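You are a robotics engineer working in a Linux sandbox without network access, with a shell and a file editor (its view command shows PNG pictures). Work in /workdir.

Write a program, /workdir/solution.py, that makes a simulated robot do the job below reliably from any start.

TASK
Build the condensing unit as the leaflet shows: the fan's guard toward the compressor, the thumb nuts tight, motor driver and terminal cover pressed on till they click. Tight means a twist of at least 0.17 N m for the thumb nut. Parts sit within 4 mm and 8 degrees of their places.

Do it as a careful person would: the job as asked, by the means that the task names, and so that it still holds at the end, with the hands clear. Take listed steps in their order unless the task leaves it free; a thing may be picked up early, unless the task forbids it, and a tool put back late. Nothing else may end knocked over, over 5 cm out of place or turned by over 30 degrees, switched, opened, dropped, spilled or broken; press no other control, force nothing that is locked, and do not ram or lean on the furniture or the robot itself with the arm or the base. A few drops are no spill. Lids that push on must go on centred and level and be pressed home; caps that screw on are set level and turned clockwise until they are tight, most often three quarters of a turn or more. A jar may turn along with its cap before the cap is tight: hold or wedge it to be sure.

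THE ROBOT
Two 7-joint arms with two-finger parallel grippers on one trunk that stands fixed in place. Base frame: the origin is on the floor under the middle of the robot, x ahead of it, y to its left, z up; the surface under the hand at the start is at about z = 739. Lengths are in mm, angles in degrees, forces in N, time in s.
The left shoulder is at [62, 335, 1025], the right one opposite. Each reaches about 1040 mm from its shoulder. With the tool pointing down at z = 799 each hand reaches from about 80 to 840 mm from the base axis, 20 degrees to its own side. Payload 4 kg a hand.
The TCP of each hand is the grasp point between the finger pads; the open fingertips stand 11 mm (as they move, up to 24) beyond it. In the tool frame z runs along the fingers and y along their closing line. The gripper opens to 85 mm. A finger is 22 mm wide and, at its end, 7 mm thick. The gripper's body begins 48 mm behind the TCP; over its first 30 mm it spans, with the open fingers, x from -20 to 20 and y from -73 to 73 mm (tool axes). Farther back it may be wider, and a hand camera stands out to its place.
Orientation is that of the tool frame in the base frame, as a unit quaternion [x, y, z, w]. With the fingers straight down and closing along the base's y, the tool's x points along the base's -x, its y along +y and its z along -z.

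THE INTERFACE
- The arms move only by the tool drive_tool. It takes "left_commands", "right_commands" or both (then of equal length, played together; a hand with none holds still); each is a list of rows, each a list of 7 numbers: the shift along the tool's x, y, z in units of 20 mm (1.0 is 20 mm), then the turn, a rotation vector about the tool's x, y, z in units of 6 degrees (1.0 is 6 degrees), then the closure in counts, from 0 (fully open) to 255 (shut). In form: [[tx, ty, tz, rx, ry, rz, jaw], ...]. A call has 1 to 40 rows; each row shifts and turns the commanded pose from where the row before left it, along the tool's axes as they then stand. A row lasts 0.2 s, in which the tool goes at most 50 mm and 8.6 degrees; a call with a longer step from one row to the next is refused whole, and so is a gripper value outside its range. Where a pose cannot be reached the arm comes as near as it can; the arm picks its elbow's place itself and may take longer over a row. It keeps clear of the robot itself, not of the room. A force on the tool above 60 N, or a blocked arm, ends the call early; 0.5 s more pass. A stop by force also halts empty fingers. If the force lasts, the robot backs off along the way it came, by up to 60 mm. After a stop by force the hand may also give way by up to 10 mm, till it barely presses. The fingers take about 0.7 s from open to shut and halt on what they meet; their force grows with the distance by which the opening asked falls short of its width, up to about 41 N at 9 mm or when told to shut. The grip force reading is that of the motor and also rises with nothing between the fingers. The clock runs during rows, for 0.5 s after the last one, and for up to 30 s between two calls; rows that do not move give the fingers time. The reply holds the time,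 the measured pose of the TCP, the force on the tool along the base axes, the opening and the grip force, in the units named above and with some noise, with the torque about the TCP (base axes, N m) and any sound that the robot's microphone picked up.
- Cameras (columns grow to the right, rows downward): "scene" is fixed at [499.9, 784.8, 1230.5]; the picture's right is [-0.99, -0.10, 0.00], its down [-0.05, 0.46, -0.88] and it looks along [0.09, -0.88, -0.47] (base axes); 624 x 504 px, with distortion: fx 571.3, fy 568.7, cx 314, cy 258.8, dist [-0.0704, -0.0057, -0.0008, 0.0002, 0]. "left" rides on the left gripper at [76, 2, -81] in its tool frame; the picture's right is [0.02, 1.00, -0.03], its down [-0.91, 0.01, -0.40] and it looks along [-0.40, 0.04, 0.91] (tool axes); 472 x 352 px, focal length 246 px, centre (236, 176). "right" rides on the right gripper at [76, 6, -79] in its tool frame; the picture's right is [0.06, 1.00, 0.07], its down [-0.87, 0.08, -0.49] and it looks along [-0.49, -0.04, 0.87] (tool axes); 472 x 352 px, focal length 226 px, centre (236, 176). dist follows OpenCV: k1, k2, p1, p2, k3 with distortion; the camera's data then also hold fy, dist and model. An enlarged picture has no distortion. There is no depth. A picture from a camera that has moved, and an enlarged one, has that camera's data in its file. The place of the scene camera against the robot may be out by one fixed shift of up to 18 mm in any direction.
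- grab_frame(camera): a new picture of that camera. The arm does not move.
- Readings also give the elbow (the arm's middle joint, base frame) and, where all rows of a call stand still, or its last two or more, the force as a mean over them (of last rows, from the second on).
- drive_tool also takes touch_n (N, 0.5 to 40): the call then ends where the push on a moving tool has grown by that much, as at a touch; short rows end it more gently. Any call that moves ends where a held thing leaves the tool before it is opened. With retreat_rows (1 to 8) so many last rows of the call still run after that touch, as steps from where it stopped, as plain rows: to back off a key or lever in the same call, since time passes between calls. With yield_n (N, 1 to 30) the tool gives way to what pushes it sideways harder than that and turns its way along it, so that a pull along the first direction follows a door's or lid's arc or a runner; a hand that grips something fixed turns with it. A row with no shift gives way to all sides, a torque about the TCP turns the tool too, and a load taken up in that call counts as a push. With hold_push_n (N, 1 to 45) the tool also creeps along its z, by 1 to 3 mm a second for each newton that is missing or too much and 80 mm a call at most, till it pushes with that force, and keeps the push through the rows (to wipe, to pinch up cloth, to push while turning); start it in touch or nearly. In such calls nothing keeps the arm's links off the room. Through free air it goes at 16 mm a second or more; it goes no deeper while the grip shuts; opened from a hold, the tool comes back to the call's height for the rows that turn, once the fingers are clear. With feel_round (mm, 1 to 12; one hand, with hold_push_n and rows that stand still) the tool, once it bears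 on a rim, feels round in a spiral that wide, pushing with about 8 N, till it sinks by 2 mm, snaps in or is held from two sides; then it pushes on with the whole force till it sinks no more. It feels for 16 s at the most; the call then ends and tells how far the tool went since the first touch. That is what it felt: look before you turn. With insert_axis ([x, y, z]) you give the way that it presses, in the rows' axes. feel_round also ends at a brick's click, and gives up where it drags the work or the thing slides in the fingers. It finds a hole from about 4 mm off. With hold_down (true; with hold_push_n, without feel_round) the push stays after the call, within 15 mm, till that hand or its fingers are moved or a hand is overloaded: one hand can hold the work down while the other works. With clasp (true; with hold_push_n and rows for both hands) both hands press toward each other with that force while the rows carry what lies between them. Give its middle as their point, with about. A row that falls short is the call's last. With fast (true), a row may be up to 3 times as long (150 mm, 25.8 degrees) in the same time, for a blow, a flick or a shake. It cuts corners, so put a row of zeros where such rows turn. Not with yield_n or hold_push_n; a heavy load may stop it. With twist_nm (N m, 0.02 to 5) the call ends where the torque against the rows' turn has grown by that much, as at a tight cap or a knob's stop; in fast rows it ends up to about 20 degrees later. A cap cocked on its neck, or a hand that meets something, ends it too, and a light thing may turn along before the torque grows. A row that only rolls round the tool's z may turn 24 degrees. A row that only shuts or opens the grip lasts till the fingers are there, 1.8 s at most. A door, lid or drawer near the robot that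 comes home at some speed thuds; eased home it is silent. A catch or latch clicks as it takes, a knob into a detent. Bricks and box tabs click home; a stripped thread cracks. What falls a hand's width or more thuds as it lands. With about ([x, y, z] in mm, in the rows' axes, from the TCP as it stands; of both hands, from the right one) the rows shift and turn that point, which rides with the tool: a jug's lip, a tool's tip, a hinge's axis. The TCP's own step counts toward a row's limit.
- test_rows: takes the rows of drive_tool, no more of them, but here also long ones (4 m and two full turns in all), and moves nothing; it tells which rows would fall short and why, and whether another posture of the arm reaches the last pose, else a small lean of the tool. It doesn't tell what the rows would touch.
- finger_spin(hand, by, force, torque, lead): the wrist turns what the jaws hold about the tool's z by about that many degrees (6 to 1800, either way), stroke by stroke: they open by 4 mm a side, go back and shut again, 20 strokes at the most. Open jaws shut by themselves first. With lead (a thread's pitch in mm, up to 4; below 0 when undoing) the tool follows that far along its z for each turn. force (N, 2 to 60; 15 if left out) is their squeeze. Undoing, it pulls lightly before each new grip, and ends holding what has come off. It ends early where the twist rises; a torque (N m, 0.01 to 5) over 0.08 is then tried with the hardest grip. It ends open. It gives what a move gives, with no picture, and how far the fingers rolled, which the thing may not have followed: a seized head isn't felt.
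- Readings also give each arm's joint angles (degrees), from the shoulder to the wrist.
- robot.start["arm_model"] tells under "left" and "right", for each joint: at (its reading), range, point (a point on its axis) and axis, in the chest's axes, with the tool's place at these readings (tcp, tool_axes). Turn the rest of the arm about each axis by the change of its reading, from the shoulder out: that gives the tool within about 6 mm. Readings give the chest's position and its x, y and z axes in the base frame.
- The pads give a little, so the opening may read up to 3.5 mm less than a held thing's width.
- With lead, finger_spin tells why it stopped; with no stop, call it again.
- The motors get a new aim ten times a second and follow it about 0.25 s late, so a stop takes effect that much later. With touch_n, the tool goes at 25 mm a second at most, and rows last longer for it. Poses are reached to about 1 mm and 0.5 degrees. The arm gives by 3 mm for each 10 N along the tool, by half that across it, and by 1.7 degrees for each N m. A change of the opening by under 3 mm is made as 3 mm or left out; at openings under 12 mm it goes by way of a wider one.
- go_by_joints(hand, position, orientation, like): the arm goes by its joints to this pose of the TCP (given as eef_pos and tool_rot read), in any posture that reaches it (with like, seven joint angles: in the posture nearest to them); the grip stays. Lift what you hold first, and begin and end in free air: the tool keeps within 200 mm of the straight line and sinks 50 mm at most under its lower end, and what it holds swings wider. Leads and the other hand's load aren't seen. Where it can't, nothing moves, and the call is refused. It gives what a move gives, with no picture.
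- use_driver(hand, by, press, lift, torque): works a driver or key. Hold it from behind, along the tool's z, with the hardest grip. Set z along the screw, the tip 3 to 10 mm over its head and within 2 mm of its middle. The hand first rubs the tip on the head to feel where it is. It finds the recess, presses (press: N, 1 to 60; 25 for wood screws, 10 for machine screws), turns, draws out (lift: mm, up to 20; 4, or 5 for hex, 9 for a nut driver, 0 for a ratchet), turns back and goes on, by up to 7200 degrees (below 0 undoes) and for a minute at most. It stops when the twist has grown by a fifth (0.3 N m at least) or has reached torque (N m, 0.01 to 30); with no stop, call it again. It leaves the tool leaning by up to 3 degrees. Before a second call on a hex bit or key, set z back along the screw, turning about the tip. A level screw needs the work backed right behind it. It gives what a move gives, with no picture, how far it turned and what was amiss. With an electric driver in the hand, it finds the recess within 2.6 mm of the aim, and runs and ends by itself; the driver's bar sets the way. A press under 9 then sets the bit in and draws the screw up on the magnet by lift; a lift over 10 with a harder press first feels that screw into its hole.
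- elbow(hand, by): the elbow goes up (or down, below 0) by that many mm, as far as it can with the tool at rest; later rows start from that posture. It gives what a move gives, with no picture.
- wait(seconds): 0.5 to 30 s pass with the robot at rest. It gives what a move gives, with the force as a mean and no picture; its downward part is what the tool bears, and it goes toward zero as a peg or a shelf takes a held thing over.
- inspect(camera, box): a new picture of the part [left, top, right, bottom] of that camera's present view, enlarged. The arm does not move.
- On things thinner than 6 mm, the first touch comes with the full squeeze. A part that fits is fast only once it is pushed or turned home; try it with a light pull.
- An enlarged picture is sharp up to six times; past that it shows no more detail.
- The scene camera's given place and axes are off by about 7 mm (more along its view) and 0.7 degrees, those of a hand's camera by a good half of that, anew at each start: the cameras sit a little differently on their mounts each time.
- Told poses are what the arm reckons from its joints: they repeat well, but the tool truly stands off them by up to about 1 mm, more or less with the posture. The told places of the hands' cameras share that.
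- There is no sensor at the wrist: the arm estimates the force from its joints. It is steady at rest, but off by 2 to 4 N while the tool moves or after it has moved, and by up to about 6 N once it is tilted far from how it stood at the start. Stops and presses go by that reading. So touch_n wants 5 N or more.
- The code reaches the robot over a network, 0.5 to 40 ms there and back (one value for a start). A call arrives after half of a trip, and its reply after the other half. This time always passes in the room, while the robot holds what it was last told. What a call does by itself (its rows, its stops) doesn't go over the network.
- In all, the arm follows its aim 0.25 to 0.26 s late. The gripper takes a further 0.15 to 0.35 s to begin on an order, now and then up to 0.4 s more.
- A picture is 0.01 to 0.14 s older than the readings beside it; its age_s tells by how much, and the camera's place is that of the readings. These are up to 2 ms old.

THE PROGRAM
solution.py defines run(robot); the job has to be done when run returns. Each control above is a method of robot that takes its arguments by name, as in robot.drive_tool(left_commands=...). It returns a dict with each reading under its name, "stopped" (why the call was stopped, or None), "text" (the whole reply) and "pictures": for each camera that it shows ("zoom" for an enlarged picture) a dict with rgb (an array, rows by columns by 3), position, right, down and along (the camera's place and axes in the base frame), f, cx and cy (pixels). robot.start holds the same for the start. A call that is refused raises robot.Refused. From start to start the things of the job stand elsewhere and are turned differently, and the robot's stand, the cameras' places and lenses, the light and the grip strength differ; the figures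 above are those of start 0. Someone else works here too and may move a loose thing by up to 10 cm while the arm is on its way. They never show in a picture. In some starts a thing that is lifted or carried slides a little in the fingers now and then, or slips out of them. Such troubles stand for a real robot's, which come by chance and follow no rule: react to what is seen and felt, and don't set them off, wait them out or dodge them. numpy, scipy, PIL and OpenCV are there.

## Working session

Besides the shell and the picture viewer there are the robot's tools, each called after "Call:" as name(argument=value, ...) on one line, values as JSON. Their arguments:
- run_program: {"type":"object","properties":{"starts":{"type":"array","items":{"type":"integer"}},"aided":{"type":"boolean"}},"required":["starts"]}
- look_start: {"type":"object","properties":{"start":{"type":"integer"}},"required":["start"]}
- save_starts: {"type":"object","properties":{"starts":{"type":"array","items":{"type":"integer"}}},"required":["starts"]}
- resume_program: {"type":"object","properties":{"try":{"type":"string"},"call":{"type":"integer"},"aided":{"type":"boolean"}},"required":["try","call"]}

Start 0 reads:
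t: 0.0
left_eef_pos: [543.6, 13.2, 1081.2]
left_tool_rot: [0.0, 1.0, 0.0, 0.001]
left_ft_force: [0.0, 0.0, 0.0]
left_wrist_torque: [0.0, 0.0, 0.0]
left_finger_gap: 85.2
left_finger_force: 0.0
left_joint angles: [26.5, 40.4, -18.1, 43.1, 11.8, 97.7, 141.1]
left_elbow: [305.1, 213.9, 1347.2]
right_eef_pos: [541.5, -522.2, 982.1]
right_tool_rot: [0.0, 1.0, -0.001, 0.0]
right_ft_force: [0.0, 0.0, 0.0]
right_wrist_torque: [0.0, 0.0, 0.0]
right_finger_gap: 85.2
right_finger_force: 0.0
right_joint angles: [2.9, 35.4, 44.2, 77.2, -24.4, 76.9, -138.7]
right_elbow: [307.8, -324.9, 1364.9]
chest position: [-0.1, -0.1, 1024.8]
chest axes: [[1.0, -0.0001, 0.0], [0.0001, 1.0, 0.0], [0.0, 0.0, 1.0]]
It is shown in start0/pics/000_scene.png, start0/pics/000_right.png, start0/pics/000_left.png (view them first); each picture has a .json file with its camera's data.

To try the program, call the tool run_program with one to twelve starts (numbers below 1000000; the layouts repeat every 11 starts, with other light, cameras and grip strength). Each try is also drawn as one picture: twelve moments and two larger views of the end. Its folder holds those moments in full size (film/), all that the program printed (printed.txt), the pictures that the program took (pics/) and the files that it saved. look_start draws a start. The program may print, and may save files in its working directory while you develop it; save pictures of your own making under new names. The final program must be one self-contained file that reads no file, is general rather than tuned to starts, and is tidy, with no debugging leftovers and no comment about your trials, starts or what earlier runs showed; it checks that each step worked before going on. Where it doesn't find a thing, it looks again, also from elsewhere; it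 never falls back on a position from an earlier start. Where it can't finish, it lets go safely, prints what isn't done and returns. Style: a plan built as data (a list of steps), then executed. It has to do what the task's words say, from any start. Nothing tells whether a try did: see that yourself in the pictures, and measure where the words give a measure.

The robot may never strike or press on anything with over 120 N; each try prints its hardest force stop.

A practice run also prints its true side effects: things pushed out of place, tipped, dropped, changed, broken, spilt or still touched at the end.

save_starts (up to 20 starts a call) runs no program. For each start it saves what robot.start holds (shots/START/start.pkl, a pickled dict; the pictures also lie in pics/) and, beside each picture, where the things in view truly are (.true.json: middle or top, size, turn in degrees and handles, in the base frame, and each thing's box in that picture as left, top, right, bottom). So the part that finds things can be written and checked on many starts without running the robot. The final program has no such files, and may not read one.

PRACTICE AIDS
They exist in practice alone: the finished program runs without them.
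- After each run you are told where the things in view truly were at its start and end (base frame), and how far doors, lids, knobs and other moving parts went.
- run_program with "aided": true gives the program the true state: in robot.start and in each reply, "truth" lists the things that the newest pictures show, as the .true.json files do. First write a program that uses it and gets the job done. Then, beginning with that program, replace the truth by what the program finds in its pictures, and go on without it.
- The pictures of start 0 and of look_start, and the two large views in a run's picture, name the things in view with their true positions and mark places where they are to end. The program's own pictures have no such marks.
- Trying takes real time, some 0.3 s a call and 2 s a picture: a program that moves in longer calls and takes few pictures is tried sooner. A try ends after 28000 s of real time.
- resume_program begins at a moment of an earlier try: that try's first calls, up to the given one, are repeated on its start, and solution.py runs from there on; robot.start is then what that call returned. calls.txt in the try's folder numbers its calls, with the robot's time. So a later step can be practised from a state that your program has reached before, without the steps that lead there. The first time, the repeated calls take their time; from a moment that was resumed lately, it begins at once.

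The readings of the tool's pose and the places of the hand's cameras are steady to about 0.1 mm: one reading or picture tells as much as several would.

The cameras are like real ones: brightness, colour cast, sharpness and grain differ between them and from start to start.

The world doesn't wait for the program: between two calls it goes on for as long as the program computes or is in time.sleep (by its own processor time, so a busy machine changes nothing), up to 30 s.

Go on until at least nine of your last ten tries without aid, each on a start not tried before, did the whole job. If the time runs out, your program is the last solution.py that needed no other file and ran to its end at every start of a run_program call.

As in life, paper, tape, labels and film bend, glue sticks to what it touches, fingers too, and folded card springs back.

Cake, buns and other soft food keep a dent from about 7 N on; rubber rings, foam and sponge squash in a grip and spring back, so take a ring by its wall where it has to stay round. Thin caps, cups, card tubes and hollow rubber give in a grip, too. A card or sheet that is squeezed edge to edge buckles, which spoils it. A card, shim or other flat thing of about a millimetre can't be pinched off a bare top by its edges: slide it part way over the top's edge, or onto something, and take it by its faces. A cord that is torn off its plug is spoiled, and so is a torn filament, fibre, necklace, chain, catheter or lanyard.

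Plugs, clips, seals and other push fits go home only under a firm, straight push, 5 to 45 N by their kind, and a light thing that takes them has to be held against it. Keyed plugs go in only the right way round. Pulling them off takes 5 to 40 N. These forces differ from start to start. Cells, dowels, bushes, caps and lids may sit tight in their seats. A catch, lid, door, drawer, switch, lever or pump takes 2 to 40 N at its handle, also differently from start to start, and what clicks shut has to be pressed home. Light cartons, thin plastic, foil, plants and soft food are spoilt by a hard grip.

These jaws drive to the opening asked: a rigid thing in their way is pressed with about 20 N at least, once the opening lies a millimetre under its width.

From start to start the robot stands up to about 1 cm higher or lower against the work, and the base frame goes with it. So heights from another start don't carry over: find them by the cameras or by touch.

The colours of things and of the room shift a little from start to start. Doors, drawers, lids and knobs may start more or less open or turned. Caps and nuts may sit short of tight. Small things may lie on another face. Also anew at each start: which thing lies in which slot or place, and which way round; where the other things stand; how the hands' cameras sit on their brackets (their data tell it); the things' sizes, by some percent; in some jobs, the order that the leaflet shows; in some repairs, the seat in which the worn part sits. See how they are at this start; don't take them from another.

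```bash
cd /workdir; ls -laR . | head -50; cat start0/pics/*.json; nproc; python3 -V
```

```text
.:
total 16
drwxr-xr-x  4 agent agent 4096 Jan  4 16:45 .
drwxr-xr-x 22 root  root  4096 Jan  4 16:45 ..
drwxr-xr-x  2 agent agent 4096 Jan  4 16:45 pics
drwxr-xr-x  3 agent agent 4096 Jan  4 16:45 start0

./pics:
total 8
drwxr-xr-x 2 agent agent 4096 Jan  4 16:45 .
drwxr-xr-x 4 agent agent 4096 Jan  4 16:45 ..

./start0:
total 12
drwxr-xr-x 3 agent agent 4096 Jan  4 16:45 .
drwxr-xr-x 4 agent agent 4096 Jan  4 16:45 ..
drwxr-xr-x 2 agent agent 4096 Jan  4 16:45 pics

./start0/pics:
total 1024
drwxr-xr-x 2 agent agent   4096 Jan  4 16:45 .
drwxr-xr-x 3 agent agent   4096 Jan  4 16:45 ..
-rw-r--r-- 1 agent agent    195 Jan  1  1970 000_left.json
-rw-r--r-- 1 agent agent 247661 Jan  1  1970 000_left.png
-rw-r--r-- 1 agent agent    199 Jan  1  1970 000_right.json
-rw-r--r-- 1 agent agent 245961 Jan  1  1970 000_right.png
-rw-r--r-- 1 agent agent    277 Jan  1  1970 000_scene.json
-rw-r--r-- 1 agent agent 524486 Jan  1  1970 000_scene.png
{"position": [467.6, 14.4, 1162.6], "right": [-0.0234, 0.9991, 0.0347], "down": [0.9143, 0.0073, 0.4048], "along": [0.4042, 0.0412, -0.9137], "f": 246.4, "cx": 236.0, "cy": 176.0, "age_s": 0.054}{"position": [465.3, -516.0, 1060.9], "right": [-0.0556, 0.9957, -0.0735], "down": [0.8695, 0.0845, 0.4866], "along": [0.4907, -0.0369, -0.8706], "f": 225.8, "cx": 236.0, "cy": 176.0, "age_s": 0.031}{"position": [499.9, 784.8, 1230.5], "right": [-0.9948, -0.1021, 0.0], "down": [-0.0477, 0.4643, -0.8844], "along": [0.0903, -0.8798, -0.4667], "f": 571.3, "cx": 314.0, "cy": 258.8, "fy": 568.7, "dist": [-0.0704, -0.0057, -0.0008, 0.0002, 0], "model": "radial", "age_s": 0.029}2
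Python 3.13.15
```

View /workdir/start0/pics/000_scene.png

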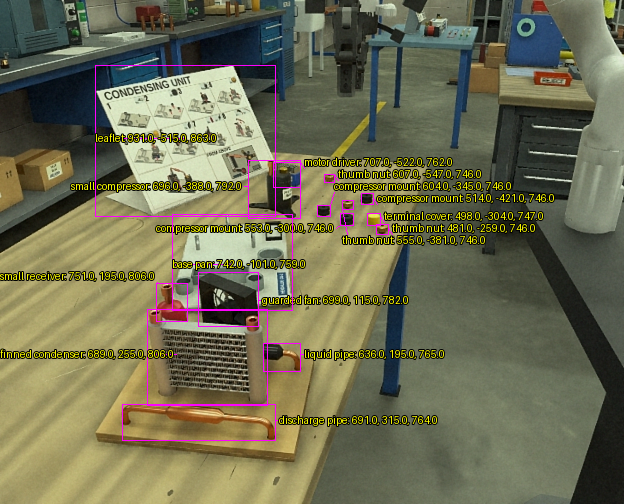

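View /workdir/start0/pics/000_left.png

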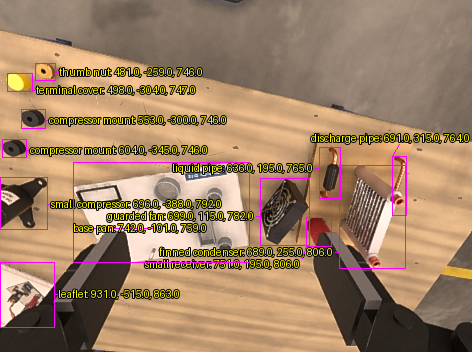

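View /workdir/start0/pics/000_right.png

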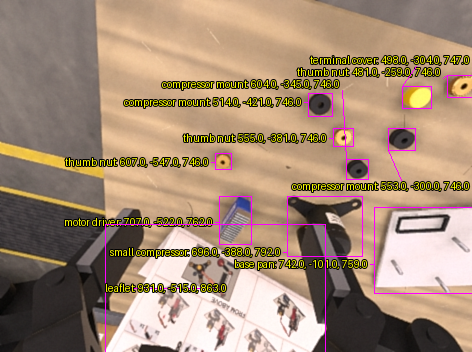

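Call:
save_starts(starts=[0,1,2,3,4,5,6,7,8,9,10])

```text
shots/0: start.pkl, pics/000_scene.true.json, pics/000_right.true.json, pics/000_left.true.json
shots/1: start.pkl, pics/000_scene.true.json, pics/000_right.true.json, pics/000_left.true.json
shots/2: start.pkl, pics/000_scene.true.json, pics/000_right.true.json, pics/000_left.true.json
shots/3: start.pkl, pics/000_scene.true.json, pics/000_right.true.json, pics/000_left.true.json
shots/4: start.pkl, pics/000_scene.true.json, pics/000_right.true.json, pics/000_left.true.json
shots/5: start.pkl, pics/000_scene.true.json, pics/000_right.true.json, pics/000_left.true.json
shots/6: start.pkl, pics/000_scene.true.json, pics/000_right.true.json, pics/000_left.true.json
shots/7: start.pkl, pics/000_scene.true.json, pics/000_right.true.json, pics/000_left.true.json
shots/8: start.pkl, pics/000_scene.true.json, pics/000_right.true.json, pics/000_left.true.json
shots/9: start.pkl, pics/000_scene.true.json, pics/000_right.true.json, pics/000_left.true.json
shots/10: start.pkl, pics/000_scene.true.json, pics/000_right.true.json, pics/000_left.true.json
```

Call:
look_start(start=1)

```text
t: 0.0
left_eef_pos: [554.5, 294.4, 981.6]
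left_tool_rot: [-0.001, 1.0, 0.0, 0.001]
left_ft_force: [0.0, 0.0, 0.0]
left_wrist_torque: [0.0, 0.0, 0.0]
left_finger_gap: 85.3
left_finger_force: 0.2
left_joint angles: [-27.5, 40.2, -58.6, 79.9, 34.3, 78.5, 148.3]
left_elbow: [294.0, 460.9, 1349.9]
right_eef_pos: [485.3, -244.2, 1036.3]
right_tool_rot: [0.0, 1.0, 0.0, 0.0]
right_ft_force: [0.0, 0.0, 0.0]
right_wrist_torque: [0.0, 0.0, 0.0]
right_finger_gap: 85.3
right_finger_force: 0.1
right_joint angles: [-28.7, 31.3, -65.7, 85.2, 28.6, 81.8, 142.1]
right_elbow: [243.0, -441.1, 1387.1]
chest position: [0.0, 0.2, 1025.0]
chest axes: [[1.0, -0.0004, 0.0], [0.0004, 1.0, 0.0], [0.0, 0.0, 1.0]]
pictures: runs/002_start1/pics/000_scene.png, runs/002_start1/pics/000_right.png, runs/002_start1/pics/000_left.png
```

```bash
cd /workdir; cat shots/0/pics/000_scene.true.json; echo; python3 -c "
import pickle
d=pickle.load(open('shots/0/start.pkl','rb'))
for k,v in d.items():
    if k!='pictures': print(k,v)
for k,v in d['pictures'].items(): print(k,{a:(b if a!='rgb' else b.shape) for a,b in v.items()})
"; python3 -c "import cv2,scipy,numpy;print(cv2.__version__,scipy.__version__,numpy.__version__)"; pip list 2>/dev/null; free -g
```

```text
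{"time_s": 0.0, "things": [{"name": "compressor mount", "centre": [553.0, -300.0, 746.0], "size": [24.0, 24.0, 15.0], "yaw": -79.0, "tilt": 0, "foot_top_z": [739.0, 754.0], "box": [340, 213, 353, 225]}, {"name": "compressor mount", "centre": [604.0, -345.0, 746.0], "size": [24.0, 24.0, 15.0], "yaw": -85.0, "tilt": 0, "foot_top_z": [739.0, 754.0], "box": [317, 205, 330, 216]}, {"name": "compressor mount", "centre": [514.0, -421.0, 746.0], "size": [24.0, 24.0, 15.0], "yaw": -91.0, "tilt": 0, "foot_top_z": [739.0, 754.0], "box": [361, 193, 373, 204]}, {"name": "small compressor", "centre": [696.0, -388.0, 792.0], "size": [108.0, 122.0, 107.0], "yaw": -118.0, "tilt": 0, "foot_top_z": [739.0, 846.0], "box": [248, 160, 300, 218]}, {"name": "guarded fan", "centre": [699.0, 115.0, 782.0], "size": [24.0, 87.0, 87.0], "yaw": -120.0, "tilt": 0, "foot_top_z": [739.0, 825.0], "box": [198, 272, 258, 326]}, {"name": "finned condenser", "centre": [689.0, 255.0, 806.0], "size": [21.0, 134.0, 122.0], "yaw": 88.0, "tilt": 0, "foot_top_z": [745.0, 867.0], "box": [147, 309, 267, 405]}, {"name": "small receiver", "centre": [751.0, 195.0, 806.0], "size": [38.0, 38.0, 122.0], "yaw": -68.0, "tilt": 0, "foot_top_z": [745.0, 867.0], "box": [156, 283, 187, 321]}, {"name": "discharge pipe", "centre": [691.0, 315.0, 764.0], "size": [176.0, 16.0, 40.0], "yaw": 178.0, "tilt": 0, "foot_top_z": [745.0, 784.0], "box": [122, 404, 275, 440]}, {"name": "liquid pipe", "centre": [636.0, 195.0, 765.0], "size": [94.0, 19.0, 42.0], "yaw": 178.0, "tilt": 0, "foot_top_z": [745.0, 786.0], "box": [263, 343, 300, 371]}, {"name": "thumb nut", "centre": [481.0, -259.0, 746.0], "size": [22.0, 22.0, 15.0], "yaw": -94.0, "tilt": 0, "foot_top_z": [739.0, 754.0], "box": [376, 224, 388, 234]}, {"name": "thumb nut", "centre":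 [607.0, -547.0, 746.0], "size": [22.0, 22.0, 15.0], "yaw": -70.0, "tilt": 0, "foot_top_z": [739.0, 754.0], "box": [324, 174, 334, 182]}, {"name": "thumb nut", "centre": [555.0, -381.0, 746.0], "size": [22.0, 22.0, 15.0], "yaw": -90.0, "tilt": 0, "foot_top_z": [739.0, 754.0], "box": [342, 200, 353, 209]}, {"name": "terminal cover", "centre": [498.0, -304.0, 747.0], "size": [24.0, 24.0, 17.0], "yaw": -121.0, "tilt": 0, "foot_top_z": [739.0, 756.0], "box": [367, 213, 380, 225]}, {"name": "motor driver", "centre": [707.0, -522.0, 762.0], "size": [66.0, 24.0, 47.0], "yaw": -25.0, "tilt": 0, "foot_top_z": [739.0, 786.0], "box": [273, 162, 300, 187]}, {"name": "base pan", "centre": [742.0, -101.0, 759.0], "size": [301.0, 188.0, 41.0], "yaw": -80.0, "tilt": 0, "foot_top_z": [739.0, 780.0], "box": [172, 214, 292, 310]}, {"name": "leaflet", "centre": [931.0, -515.0, 863.0], "size": [393.0, 180.0, 248.0], "yaw": -123.0, "tilt": 0, "foot_top_z": [739.0, 987.0], "box": [95, 65, 275, 216]}]}
stopped None
text t: 0.0
left_eef_pos: [543.6, 13.2, 1081.2]
left_tool_rot: [0.0, 1.0, 0.0, 0.001]
left_ft_force: [0.0, 0.0, 0.0]
left_wrist_torque: [0.0, 0.0, 0.0]
left_finger_gap: 85.2
left_finger_force: 0.0
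left_joint angles: [26.5, 40.4, -18.1, 43.1, 11.8, 97.7, 141.1]
left_elbow: [305.1, 213.9, 1347.2]
right_eef_pos: [541.5, -522.2, 982.1]
right_tool_rot: [0.0, 1.0, -0.001, 0.0]
right_ft_force: [0.0, 0.0, 0.0]
right_wrist_torque: [0.0, 0.0, 0.0]
right_finger_gap: 85.2
right_finger_force: 0.0
right_joint angles: [2.9, 35.4, 44.2, 77.2, -24.4, 76.9, -138.7]
right_elbow: [307.8, -324.9, 1364.9]
chest position: [-0.1, -0.1, 1024.8]
chest axes: [[1.0, -0.0001, 0.0], [0.0001, 1.0, 0.0], [0.0, 0.0, 1.0]]
t 0.0
left_eef_pos [543.6, 13.2, 1081.2]
left_tool_rot [0.0, 1.0, 0.0, 0.001]
left_ft_force [0.0, 0.0, 0.0]
left_wrist_torque [0.0, 0.0, 0.0]
left_finger_gap 85.2
left_finger_force 0.0
left_joint angles [26.5, 40.4, -18.1, 43.1, 11.8, 97.7, 141.1]
left_elbow [305.1, 213.9, 1347.2]
right_eef_pos [541.5, -522.2, 982.1]
right_tool_rot [0.0, 1.0, -0.001, 0.0]
right_ft_force [0.0, 0.0, 0.0]
right_wrist_torque [0.0, 0.0, 0.0]
right_finger_gap 85.2
right_finger_force 0.0
right_joint angles [2.9, 35.4, 44.2, 77.2, -24.4, 76.9, -138.7]
right_elbow [307.8, -324.9, 1364.9]
chest position [-0.1, -0.1, 1024.8]
chest axes [[1.0, -0.0001, 0.0], [0.0001, 1.0, 0.0], [0.0, 0.0, 1.0]]
arm_model {'left': {'at': [26.54, 40.37, -18.1, 43.09, 11.75, 97.73, 141.09], 'range': [[-175.0, 175.0], [-126.0, 126.0], [-175.0, 175.0], [2.0, 145.0], [-175.0, 175.0], [-117.0, 117.0], [-175.0, 175.0]], 'point': [[60.0, 330.0, -128.4], [62.4, 334.8, 0.0], [187.2, 279.6, 160.3], [305.0, 214.0, 321.9], [461.6, 79.6, 351.5], [543.2, 13.5, 365.8], [543.3, 13.3, 198.4]], 'axis': [[0.0, 0.0, -1.0], [0.4468, 0.8946, 0.0], [0.5795, -0.2894, 0.7619], [0.6365, 0.7446, -0.2012], [0.7709, -0.6223, 0.1358], [0.628, 0.7782, 0.0005], [0.0014, -0.0004, -1.0]], 'slides': [False, False, False, False, False, False, False], 'tcp': [543.5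, 13.2, 56.3], 'tool_axes': [[-1.0, -0.0001, -0.0014], [-0.0001, 1.0, -0.0004], [0.0014, -0.0004, -1.0]]}, 'right': {'at': [2.89, 35.44, 44.17, 77.19, -24.45, 76.93, -138.67], 'range': [[-175.0, 175.0], [-126.0, 126.0], [-175.0, 175.0], [2.0, 145.0], [-175.0, 175.0], [-117.0, 117.0], [-175.0, 175.0]], 'point': [[60.0, -330.0, -128.4], [60.3, -335.4, 0.0], [182.4, -335.6, 171.4], [307.7, -324.7, 340.2], [463.6, -454.0, 290.8], [541.2, -522.0, 266.9], [541.4, -522.2, 99.5]], 'axis': [[0.0, 0.0, 1.0], [-0.0505, 0.9987, 0.0], [-0.5791, -0.0293, -0.8147], [0.5308, 0.745, -0.4041], [-0.7317, 0.6434, 0.225], [0.6602, 0.7511, -0.0009], [-0.0004, 0.0015, 1.0]], 'slides': [False, False, False, False, False, False, False], 'tcp': [541.4, -522.4, -42.6], 'tool_axes': [[-1.0, -0.0003, -0.0003], [-0.0003, 1.0, -0.0015], [0.0004, -0.0015, -1.0]]}}
scene {'position': array([ 499.9,  784.8, 1230.5]), 'right': array([-0.9948, -0.1021,  0.    ]), 'down': array([-0.0477,  0.4643, -0.8844]), 'along': array([ 0.0903, -0.8798, -0.4667]), 'f': 571.3, 'cx': 314.0, 'cy': 258.8, 'fy': 568.7, 'dist': array([-0.0704, -0.0057, -0.0008,  0.0002,  0.    ]), 'model': 'radial', 'age_s': 0.029, 'rgb': (504, 624, 3)}
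right {'position': array([ 465.3, -516. , 1060.9]), 'right': array([-0.0556,  0.9957, -0.0735]), 'down': array([0.8695, 0.0845, 0.4866]), 'along': array([ 0.4907, -0.0369, -0.8706]), 'f': 225.8, 'cx': 236.0, 'cy': 176.0, 'age_s': 0.031, 'rgb': (352, 472, 3)}
left {'position': array([ 467.6,   14.4, 1162.6]), 'right': array([-0.0234,  0.9991,  0.0347]), 'down': array([0.9143, 0.0073, 0.4048]), 'along': array([ 0.4042,  0.0412, -0.9137]), 'f': 246.4, 'cx': 236.0, 'cy': 176.0, 'age_s': 0.054, 'rgb': (352, 472, 3)}
4.12.0 1.16.1 2.3.5
               total        used        free      shared  buff/cache   available
Mem:               3           0           3           0           0           3
Swap:              0           0           0
```

View /workdir/runs/002_start1/pics/000_scene.png

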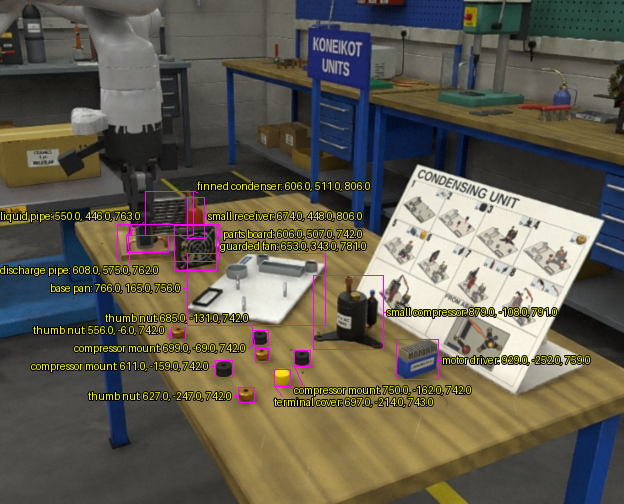

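```bash
cd /workdir; mkdir -p dev view; cat > dev/survey.py <<'E'
import pickle, json, numpy as np, cv2
for s in range(11):
    d=pickle.load(open(f'shots/{s}/start.pkl','rb'))
    th={}
    L=[]
    for c in ['scene','left','right']:
        for t in json.load(open(f'shots/{s}/pics/000_{c}.true.json'))['things']:
            k=(t['name'],tuple(t['centre']))
            th[k]=t
    print('== start',s,'scene',d['pictures']['scene']['position'],'L',d['left_eef_pos'],'R',d['right_eef_pos'], d['pictures']['left']['f'], d['pictures']['right']['f'],d['pictures']['scene']['f'])
    for k,t in sorted(th.items()):
        print('  ',t['name'],t['centre'],t['size'],t['yaw'],t['tilt'],t['foot_top_z'],{a:b for a,b in t.items() if a not in('name','centre','size','yaw','tilt','foot_top_z','box')})
ims=[]
for s in range(11):
    d=pickle.load(open(f'shots/{s}/start.pkl','rb'))
    ims.append(d['pictures']['scene']['rgb'][:,:,::-1])
ims.append(ims[0]*0)
cv2.imwrite('view/sc1.png',np.vstack([np.hstack(ims[0:3]),np.hstack(ims[3:6])]))
cv2.imwrite('view/sc2.png',np.vstack([np.hstack(ims[6:9]),np.hstack(ims[9:12])]))
E
python3 dev/survey.py
```

```text
== start 0 scene [ 499.9  784.8 1230.5] L [543.6, 13.2, 1081.2] R [541.5, -522.2, 982.1] 246.4 225.8 571.3
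   base pan [742.0, -101.0, 759.0] [301.0, 188.0, 41.0] -80.0 0 [739.0, 780.0] {}
   compressor mount [514.0, -421.0, 746.0] [24.0, 24.0, 15.0] -91.0 0 [739.0, 754.0] {}
   compressor mount [553.0, -300.0, 746.0] [24.0, 24.0, 15.0] -79.0 0 [739.0, 754.0] {}
   compressor mount [604.0, -345.0, 746.0] [24.0, 24.0, 15.0] -85.0 0 [739.0, 754.0] {}
   discharge pipe [691.0, 315.0, 764.0] [176.0, 16.0, 40.0] 178.0 0 [745.0, 784.0] {}
   finned condenser [689.0, 255.0, 806.0] [21.0, 134.0, 122.0] 88.0 0 [745.0, 867.0] {}
   guarded fan [699.0, 115.0, 782.0] [24.0, 87.0, 87.0] -120.0 0 [739.0, 825.0] {}
   leaflet [931.0, -515.0, 863.0] [393.0, 180.0, 248.0] -123.0 0 [739.0, 987.0] {}
   liquid pipe [636.0, 195.0, 765.0] [94.0, 19.0, 42.0] 178.0 0 [745.0, 786.0] {}
   motor driver [707.0, -522.0, 762.0] [66.0, 24.0, 47.0] -25.0 0 [739.0, 786.0] {}
   small compressor [696.0, -388.0, 792.0] [108.0, 122.0, 107.0] -118.0 0 [739.0, 846.0] {}
   small receiver [751.0, 195.0, 806.0] [38.0, 38.0, 122.0] -68.0 0 [745.0, 867.0] {}
   terminal cover [498.0, -304.0, 747.0] [24.0, 24.0, 17.0] -121.0 0 [739.0, 756.0] {}
   thumb nut [481.0, -259.0, 746.0] [22.0, 22.0, 15.0] -94.0 0 [739.0, 754.0] {}
   thumb nut [555.0, -381.0, 746.0] [22.0, 22.0, 15.0] -90.0 0 [739.0, 754.0] {}
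   thumb nut [607.0, -547.0, 746.0] [22.0, 22.0, 15.0] -70.0 0 [739.0, 754.0] {}
== start 1 scene [  408.3 -1126.5  1342. ] L [554.5, 294.4, 981.6] R [485.3, -244.2, 1036.3] 218.0 253.7 661.9
   base pan [766.0, 165.0, 756.0] [321.0, 200.0, 43.0] -127.0 0 [734.0, 778.0] {}
   compressor mount [611.0, -159.0, 742.0] [26.0, 26.0, 16.0] -110.0 0 [734.0, 750.0] {}
   compressor mount [699.0, -69.0, 742.0] [26.0, 26.0, 16.0] -41.0 0 [734.0, 750.0] {}
   compressor mount [750.0, -162.0, 742.0] [26.0, 26.0, 16.0] -111.0 0 [734.0, 750.0] {}
   discharge pipe [608.0, 575.0, 762.0] [188.0, 17.0, 42.0] 179.0 0 [740.0, 783.0] {}
   finned condenser [606.0, 511.0, 806.0] [22.0, 142.0, 130.0] 89.0 0 [740.0, 871.0] {}
   guarded fan [653.0, 343.0, 781.0] [25.0, 92.0, 92.0] -78.0 0 [734.0, 827.0] {}
   liquid pipe [550.0, 446.0, 763.0] [100.0, 20.0, 44.0] 179.0 0 [740.0, 785.0] {}
   motor driver [929.0, -252.0, 759.0] [70.0, 26.0, 50.0] 13.0 0 [734.0, 785.0] {}
   parts board [606.0, 507.0, 742.0] [180.0, 241.0, 15.0] -91.0 0 [734.0, 749.0] {}
   small compressor [879.0, -108.0, 791.0] [115.0, 130.0, 114.0] -62.0 0 [734.0, 848.0] {}
   small receiver [674.0, 448.0, 806.0] [40.0, 40.0, 130.0] -68.0 0 [740.0, 871.0] {}
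   terminal cover [697.0, -214.0, 743.0] [25.0, 25.0, 18.0] -95.0 0 [734.0, 752.0] {}
   thumb nut [556.0, -6.0, 742.0] [23.0, 23.0, 16.0] -91.0 0 [734.0, 750.0] {}
   thumb nut [627.0, -247.0, 742.0] [23.0, 23.0, 16.0] -97.0 0 [734.0, 750.0] {}
   thumb nut [685.0, -131.0, 742.0] [23.0, 23.0, 16.0] -90.0 0 [734.0, 750.0] {}
== start 2 scene [ 615.  -920.2 1147.4] L [523.0, 148.3, 997.8] R [465.5, -280.7, 1073.3] 250.1 221.3 478.3
   base pan [764.0, -47.0, 756.0] [314.0, 196.0, 42.0] -82.0 0 [735.0, 778.0] {}
   compressor mount [600.0, -98.0, 743.0] [25.0, 25.0, 16.0] -90.0 0 [735.0, 751.0] {}
   compressor mount [643.0, -213.0, 743.0] [25.0, 25.0, 16.0] -92.0 0 [735.0, 751.0] {}
   compressor mount [650.0, -422.0, 743.0] [25.0, 25.0, 16.0] -136.0 0 [735.0, 751.0] {}
   discharge pipe [659.0, 370.0, 762.0] [184.0, 16.0, 41.0] 174.0 0 [741.0, 783.0] {}
   finned condenser [652.0, 307.0, 805.0] [22.0, 139.0, 127.0] 84.0 0 [741.0, 869.0] {}
   guarded fan [848.0, 171.0, 780.0] [25.0, 90.0, 90.0] -76.0 0 [735.0, 825.0] {}
   liquid pipe [592.0, 248.0, 763.0] [97.0, 20.0, 43.0] 174.0 0 [741.0, 784.0] {}
   motor driver [780.0, -428.0, 760.0] [69.0, 25.0, 49.0] 15.0 0 [735.0, 784.0] {}
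   parts board [652.0, 304.0, 743.0] [176.0, 235.0, 15.0] -96.0 0 [735.0, 750.0] {}
   small compressor [763.0, -293.0, 791.0] [113.0, 127.0, 112.0] -72.0 0 [735.0, 847.0] {}
   small receiver [712.0, 240.0, 805.0] [39.0, 39.0, 127.0] 63.0 0 [741.0, 869.0] {}
   terminal cover [606.0, -403.0, 744.0] [25.0, 25.0, 18.0] -89.0 0 [735.0, 753.0] {}
   thumb nut [483.0, -389.0, 743.0] [23.0, 23.0, 16.0] -126.0 0 [735.0, 751.0] {}
   thumb nut [523.0, -239.0, 743.0] [23.0, 23.0, 16.0] -75.0 0 [735.0, 751.0] {}
   thumb nut [538.0, -136.0, 743.0] [23.0, 23.0, 16.0] -56.0 0 [735.0, 751.0] {}
== start 3 scene [ 653.2 -871.3 1101.1] L [499.2, 214.8, 1029.3] R [521.3, -151.9, 993.8] 264.4 243.4 499.1
   base pan [684.0, 140.0, 766.0] [297.0, 186.0, 40.0] -80.0 0 [746.0, 786.0] {}
   compressor mount [569.0, 12.0, 753.0] [24.0, 24.0, 15.0] -56.0 0 [746.0, 761.0] {}
   compressor mount [632.0, -164.0, 753.0] [24.0, 24.0, 15.0] -92.0 0 [746.0, 761.0] {}
   compressor mount [679.0, -150.0, 753.0] [24.0, 24.0, 15.0] -51.0 0 [746.0, 761.0] {}
   discharge pipe [688.0, 554.0, 771.0] [174.0, 15.0, 39.0] 169.0 0 [751.0, 791.0] {}
   finned condenser [677.0, 495.0, 812.0] [20.0, 132.0, 121.0] 79.0 0 [751.0, 872.0] {}
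   guarded fan [666.0, 349.0, 789.0] [23.0, 85.0, 85.0] -96.0 0 [746.0, 831.0] {}
   liquid pipe [615.0, 445.0, 772.0] [92.0, 19.0, 41.0] 169.0 0 [751.0, 792.0] {}
   motor driver [903.0, -262.0, 769.0] [65.0, 24.0, 46.0] -37.0 0 [746.0, 792.0] {}
   parts board [676.0, 492.0, 753.0] [167.0, 223.0, 14.0] -101.0 0 [746.0, 760.0] {}
   small compressor [828.0, -114.0, 799.0] [107.0, 120.0, 106.0] -91.0 0 [746.0, 852.0] {}
   small receiver [728.0, 427.0, 812.0] [37.0, 37.0, 121.0] 65.0 0 [751.0, 872.0] {}
   terminal cover [691.0, -195.0, 754.0] [23.0, 23.0, 17.0] -91.0 0 [746.0, 763.0] {}
   thumb nut [540.0, -52.0, 753.0] [22.0, 22.0, 15.0] -64.0 0 [746.0, 761.0] {}
   thumb nut [556.0, -150.0, 753.0] [22.0, 22.0, 15.0] -48.0 0 [746.0, 761.0] {}
   thumb nut [580.0, -51.0, 753.0] [22.0, 22.0, 15.0] -62.0 0 [746.0, 761.0] {}
== start 4 scene [  90.4 -670.2 1070.2] L [525.1, 140.7, 989.2] R [460.4, -289.5, 1028.2] 273.4 232.5 610.4
   base pan [752.0, 13.0, 759.0] [329.0, 206.0, 44.0] -80.0 0 [737.0, 781.0] {}
   compressor mount [534.0, -137.0, 745.0] [27.0, 27.0, 16.0] -71.0 0 [737.0, 753.0] {}
   compressor mount [554.0, -301.0, 745.0] [27.0, 27.0, 16.0] -58.0 0 [737.0, 753.0] {}
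   compressor mount [606.0, -256.0, 745.0] [27.0, 27.0, 16.0] -89.0 0 [737.0, 753.0] {}
   discharge pipe [711.0, 438.0, 765.0] [193.0, 17.0, 44.0] 179.0 0 [743.0, 786.0] {}
   finned condenser [710.0, 373.0, 810.0] [23.0, 146.0, 134.0] 89.0 0 [743.0, 877.0] {}
   guarded fan [671.0, 231.0, 784.0] [26.0, 95.0, 95.0] -95.0 0 [737.0, 831.0] {}
   liquid pipe [651.0, 306.0, 766.0] [102.0, 21.0, 45.0] 179.0 0 [743.0, 788.0] {}
   motor driver [764.0, -341.0, 762.0] [72.0, 27.0, 51.0] 10.0 0 [737.0, 788.0] {}
   parts board [710.0, 368.0, 744.0] [185.0, 247.0, 15.0] -91.0 0 [737.0, 752.0] {}
   small compressor [775.0, -236.0, 795.0] [119.0, 133.0, 117.0] -80.0 0 [737.0, 854.0] {}
   small receiver [778.0, 307.0, 810.0] [41.0, 41.0, 134.0] 67.0 0 [743.0, 877.0] {}
   terminal cover [635.0, -414.0, 746.0] [26.0, 26.0, 19.0] -101.0 0 [737.0, 755.0] {}
   thumb nut [537.0, -248.0, 745.0] [24.0, 24.0, 16.0] -114.0 0 [737.0, 753.0] {}
   thumb nut [577.0, -104.0, 745.0] [24.0, 24.0, 16.0] -105.0 0 [737.0, 753.0] {}
   thumb nut [583.0, -209.0, 745.0] [24.0, 24.0, 16.0] -94.0 0 [737.0, 753.0] {}
== start 5 scene [ -128.  -1045.9  1239.1] L [524.0, 145.2, 1002.3] R [504.9, -371.7, 1024.7] 251.9 238.2 655.3
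   base pan [738.0, -18.0, 766.0] [321.0, 200.0, 43.0] -95.0 0 [744.0, 787.0] {}
   compressor mount [566.0, -268.0, 752.0] [26.0, 26.0, 16.0] -98.0 0 [744.0, 760.0] {}
   compressor mount [604.0, -350.0, 752.0] [26.0, 26.0, 16.0] -105.0 0 [744.0, 760.0] {}
   compressor mount [629.0, -245.0, 752.0] [26.0, 26.0, 16.0] -69.0 0 [744.0, 760.0] {}
   discharge pipe [674.0, 400.0, 771.0] [188.0, 17.0, 42.0] -174.0 0 [750.0, 793.0] {}
   finned condenser [680.0, 336.0, 815.0] [22.0, 142.0, 130.0] 96.0 0 [750.0, 880.0] {}
   guarded fan [810.0, 173.0, 790.0] [25.0, 92.0, 92.0] -93.0 0 [744.0, 836.0] {}
   liquid pipe [632.0, 265.0, 772.0] [100.0, 20.0, 44.0] -173.0 0 [750.0, 794.0] {}
   motor driver [676.0, -441.0, 769.0] [70.0, 26.0, 50.0] 41.0 0 [744.0, 794.0] {}
   parts board [681.0, 332.0, 752.0] [180.0, 241.0, 15.0] -84.0 0 [744.0, 759.0] {}
   small compressor [729.0, -256.0, 801.0] [115.0, 130.0, 114.0] -99.0 0 [744.0, 858.0] {}
   small receiver [754.0, 281.0, 815.0] [40.0, 40.0, 130.0] -153.0 0 [750.0, 880.0] {}
   terminal cover [654.0, -371.0, 753.0] [25.0, 25.0, 18.0] -96.0 0 [744.0, 762.0] {}
   thumb nut [506.0, -164.0, 752.0] [23.0, 23.0, 16.0] -102.0 0 [744.0, 760.0] {}
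   thumb nut [537.0, -235.0, 752.0] [23.0, 23.0, 16.0] -84.0 0 [744.0, 760.0] {}
   thumb nut [543.0, -384.0, 752.0] [23.0, 23.0, 16.0] -63.0 0 [744.0, 760.0] {}
== start 6 scene [ 599.5  893.4 1265.1] L [453.0, 75.8, 1053.4] R [496.3, -383.9, 1049.9] 222.3 253.3 595.4
   base pan [720.0, -90.0, 763.0] [321.0, 201.0, 43.0] -103.0 0 [741.0, 785.0] {}
   compressor mount [553.0, -303.0, 750.0] [26.0, 26.0, 16.0] -69.0 0 [741.0, 758.0] {}
   compressor mount [592.0, -364.0, 750.0] [26.0, 26.0, 16.0] -77.0 0 [741.0, 758.0] {}
   compressor mount [658.0, -324.0, 750.0] [26.0, 26.0, 16.0] -98.0 0 [741.0, 758.0] {}
   discharge pipe [717.0, 389.0, 769.0] [188.0, 17.0, 42.0] 176.0 0 [748.0, 790.0] {}
   finned condenser [712.0, 325.0, 813.0] [22.0, 142.0, 130.0] 86.0 0 [748.0, 878.0] {}
   guarded fan [775.0, 130.0, 788.0] [25.0, 92.0, 92.0] -99.0 0 [741.0, 834.0] {}
   liquid pipe [653.0, 263.0, 770.0] [100.0, 20.0, 44.0] 176.0 0 [748.0, 792.0] {}
   motor driver [666.0, -496.0, 767.0] [70.0, 26.0, 50.0] -33.0 0 [741.0, 792.0] {}
   small compressor [761.0, -356.0, 799.0] [116.0, 130.0, 114.0] -104.0 0 [742.0, 856.0] {}
   small receiver [776.0, 258.0, 813.0] [40.0, 40.0, 130.0] -69.0 0 [748.0, 878.0] {}
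   terminal cover [474.0, -412.0, 751.0] [25.0, 25.0, 18.0] -74.0 0 [741.0, 760.0] {}
   thumb nut [484.0, -299.0, 750.0] [23.0, 23.0, 16.0] -102.0 0 [742.0, 758.0] {}
   thumb nut [514.0, -210.0, 750.0] [23.0, 23.0, 16.0] -73.0 0 [742.0, 758.0] {}
   thumb nut [523.0, -384.0, 750.0] [23.0, 23.0, 16.0] -120.0 0 [742.0, 758.0] {}
== start 7 scene [ 542.6 -815.9 1259.3] L [513.5, 178.7, 1034.2] R [496.1, -221.6, 1035.1] 240.9 238.8 454.7
   base pan [730.0, 138.0, 769.0] [344.0, 215.0, 46.0] -83.0 0 [745.0, 792.0] {}
   compressor mount [602.0, -32.0, 754.0] [28.0, 28.0, 17.0] -126.0 0 [745.0, 763.0] {}
   compressor mount [627.0, -74.0, 754.0] [28.0, 28.0, 17.0] -73.0 0 [745.0, 763.0] {}
   compressor mount [631.0, -245.0, 754.0] [28.0, 28.0, 17.0] -86.0 0 [745.0, 763.0] {}
   discharge pipe [696.0, 591.0, 775.0] [201.0, 18.0, 45.0] 165.0 0 [752.0, 797.0] {}
   finned condenser [678.0, 525.0, 822.0] [24.0, 152.0, 140.0] 75.0 0 [752.0, 891.0] {}
   guarded fan [705.0, 345.0, 795.0] [27.0, 99.0, 99.0] -74.0 0 [745.0, 844.0] {}
   liquid pipe [602.0, 473.0, 776.0] [107.0, 22.0, 47.0] 165.0 0 [752.0, 799.0] {}
   motor driver [824.0, -271.0, 772.0] [75.0, 28.0, 54.0] 10.0 0 [745.0, 799.0] {}
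   small compressor [833.0, -124.0, 806.0] [124.0, 139.0, 122.0] -54.0 0 [745.0, 868.0] {}
   small receiver [730.0, 442.0, 822.0] [43.0, 43.0, 140.0] 102.0 0 [752.0, 891.0] {}
   terminal cover [723.0, -275.0, 755.0] [27.0, 27.0, 19.0] -118.0 0 [745.0, 765.0] {}
   thumb nut [534.0, -83.0, 754.0] [25.0, 25.0, 17.0] -78.0 0 [745.0, 763.0] {}
   thumb nut [620.0, -146.0, 754.0] [25.0, 25.0, 17.0] -81.0 0 [745.0, 763.0] {}
   thumb nut [716.0, -78.0, 754.0] [25.0, 25.0, 17.0] -119.0 0 [745.0, 763.0] {}
== start 8 scene [ 573.9 -952.4 1248.8] L [518.0, 163.9, 1003.7] R [475.9, -263.4, 1019.6] 220.8 242.5 459.4
   base pan [728.0, 14.0, 754.0] [304.0, 190.0, 41.0] -94.0 0 [733.0, 774.0] {}
   compressor mount [503.0, -256.0, 741.0] [25.0, 25.0, 15.0] -84.0 0 [733.0, 748.0] {}
   compressor mount [532.0, -225.0, 741.0] [25.0, 25.0, 15.0] -137.0 0 [733.0, 748.0] {}
   compressor mount [598.0, -221.0, 741.0] [25.0, 25.0, 15.0] -120.0 0 [733.0, 748.0] {}
   discharge pipe [752.0, 442.0, 759.0] [178.0, 16.0, 40.0] 145.0 0 [739.0, 779.0] {}
   finned condenser [716.0, 393.0, 801.0] [21.0, 135.0, 124.0] 55.0 0 [739.0, 862.0] {}
   guarded fan [792.0, 213.0, 777.0] [24.0, 87.0, 87.0] -94.0 0 [733.0, 821.0] {}
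   liquid pipe [638.0, 372.0, 760.0] [94.0, 19.0, 42.0] 145.0 0 [739.0, 781.0] {}
   motor driver [721.0, -391.0, 757.0] [67.0, 25.0, 48.0] -15.0 0 [733.0, 781.0] {}
   parts board [714.0, 390.0, 740.0] [171.0, 228.0, 14.0] -125.0 0 [733.0, 747.0] {}
   small compressor [757.0, -272.0, 787.0] [109.0, 123.0, 108.0] -85.0 0 [733.0, 841.0] {}
   small receiver [735.0, 307.0, 801.0] [38.0, 38.0, 124.0] 66.0 0 [739.0, 862.0] {}
   terminal cover [617.0, -399.0, 742.0] [24.0, 24.0, 17.0] -119.0 0 [733.0, 750.0] {}
   thumb nut [538.0, -140.0, 741.0] [22.0, 22.0, 15.0] -62.0 0 [733.0, 748.0] {}
   thumb nut [546.0, -301.0, 741.0] [22.0, 22.0, 15.0] -88.0 0 [733.0, 748.0] {}
   thumb nut [743.0, -176.0, 741.0] [22.0, 22.0, 15.0] -103.0 0 [733.0, 748.0] {}
== start 9 scene [ 782.5 -804.2 1184.9] L [443.4, 541.4, 1069.5] R [519.9, -449.4, 995.4] 232.6 228.3 599.4
   base pan [523.0, 436.0, 759.0] [323.0, 202.0, 44.0] -13.0 0 [738.0, 781.0] {}
   compressor mount [484.0, 213.0, 746.0] [26.0, 26.0, 16.0] -57.0 0 [738.0, 754.0] {}
   compressor mount [544.0, 156.0, 746.0] [26.0, 26.0, 16.0] -70.0 0 [738.0, 754.0] {}
   compressor mount [588.0, 276.0, 746.0] [26.0, 26.0, 16.0] -17.0 0 [738.0, 754.0] {}
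   discharge pipe [346.0, 896.0, 765.0] [189.0, 17.0, 43.0] -143.0 0 [744.0, 786.0] {}
   finned condenser [385.0, 845.0, 809.0] [22.0, 143.0, 131.0] 127.0 0 [744.0, 875.0] {}
   guarded fan [393.0, 640.0, 784.0] [25.0, 93.0, 93.0] -45.0 0 [738.0, 830.0] {}
   liquid pipe [380.0, 758.0, 766.0] [100.0, 20.0, 45.0] -143.0 0 [744.0, 788.0] {}
   motor driver [883.0, 279.0, 763.0] [71.0, 26.0, 50.0] 27.0 0 [738.0, 788.0] {}
   parts board [387.0, 841.0, 745.0] [182.0, 242.0, 15.0] -53.0 0 [738.0, 753.0] {}
   small compressor [783.0, 341.0, 795.0] [116.0, 131.0, 115.0] -60.0 0 [738.0, 852.0] {}
   small receiver [477.0, 836.0, 809.0] [40.0, 40.0, 131.0] -141.0 0 [744.0, 875.0] {}
   terminal cover [652.0, 52.0, 747.0] [25.0, 25.0, 18.0] -37.0 0 [738.0, 756.0] {}
   thumb nut [605.0, 189.0, 746.0] [23.0, 23.0, 16.0] -88.0 0 [738.0, 754.0] {}
   thumb nut [606.0, 99.0, 746.0] [23.0, 23.0, 16.0] -54.0 0 [738.0, 754.0] {}
   thumb nut [695.0, 234.0, 746.0] [23.0, 23.0, 16.0] -38.0 0 [738.0, 754.0] {}
== start 10 scene [  -79.9 -1131.7  1207.4] L [375.2, -22.8, 995.2] R [441.8, -444.8, 1069.2] 264.9 224.8 655.3
   compressor mount [501.0, -182.0, 749.0] [27.0, 27.0, 17.0] -94.0 0 [740.0, 757.0] {}
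   compressor mount [563.0, -372.0, 749.0] [27.0, 27.0, 17.0] -94.0 0 [740.0, 757.0] {}
   compressor mount [574.0, -415.0, 749.0] [27.0, 27.0, 17.0] -78.0 0 [740.0, 757.0] {}
   discharge pipe [731.0, 311.0, 769.0] [199.0, 18.0, 45.0] 176.0 0 [746.0, 791.0] {}
   finned condenser [726.0, 243.0, 815.0] [23.0, 151.0, 138.0] 86.0 0 [746.0, 884.0] {}
   guarded fan [738.0, 82.0, 789.0] [27.0, 98.0, 98.0] -107.0 0 [740.0, 838.0] {}
   liquid pipe [663.0, 177.0, 770.0] [105.0, 22.0, 47.0] 176.0 0 [746.0, 793.0] {}
   motor driver [610.0, -556.0, 767.0] [74.0, 28.0, 53.0] -21.0 0 [740.0, 793.0] {}
   small compressor [695.0, -446.0, 800.0] [122.0, 137.0, 121.0] -108.0 0 [740.0, 861.0] {}
   small receiver [794.0, 172.0, 815.0] [42.0, 42.0, 138.0] 78.0 0 [746.0, 884.0] {}
   terminal cover [547.0, -309.0, 750.0] [27.0, 27.0, 19.0] -129.0 0 [740.0, 759.0] {}
   thumb nut [455.0, -356.0, 749.0] [25.0, 25.0, 17.0] -78.0 0 [740.0, 757.0] {}
   thumb nut [484.0, -534.0, 749.0] [25.0, 25.0, 17.0] -130.0 0 [740.0, 757.0] {}
   thumb nut [533.0, -437.0, 749.0] [25.0, 25.0, 17.0] -99.0 0 [740.0, 757.0] {}
```

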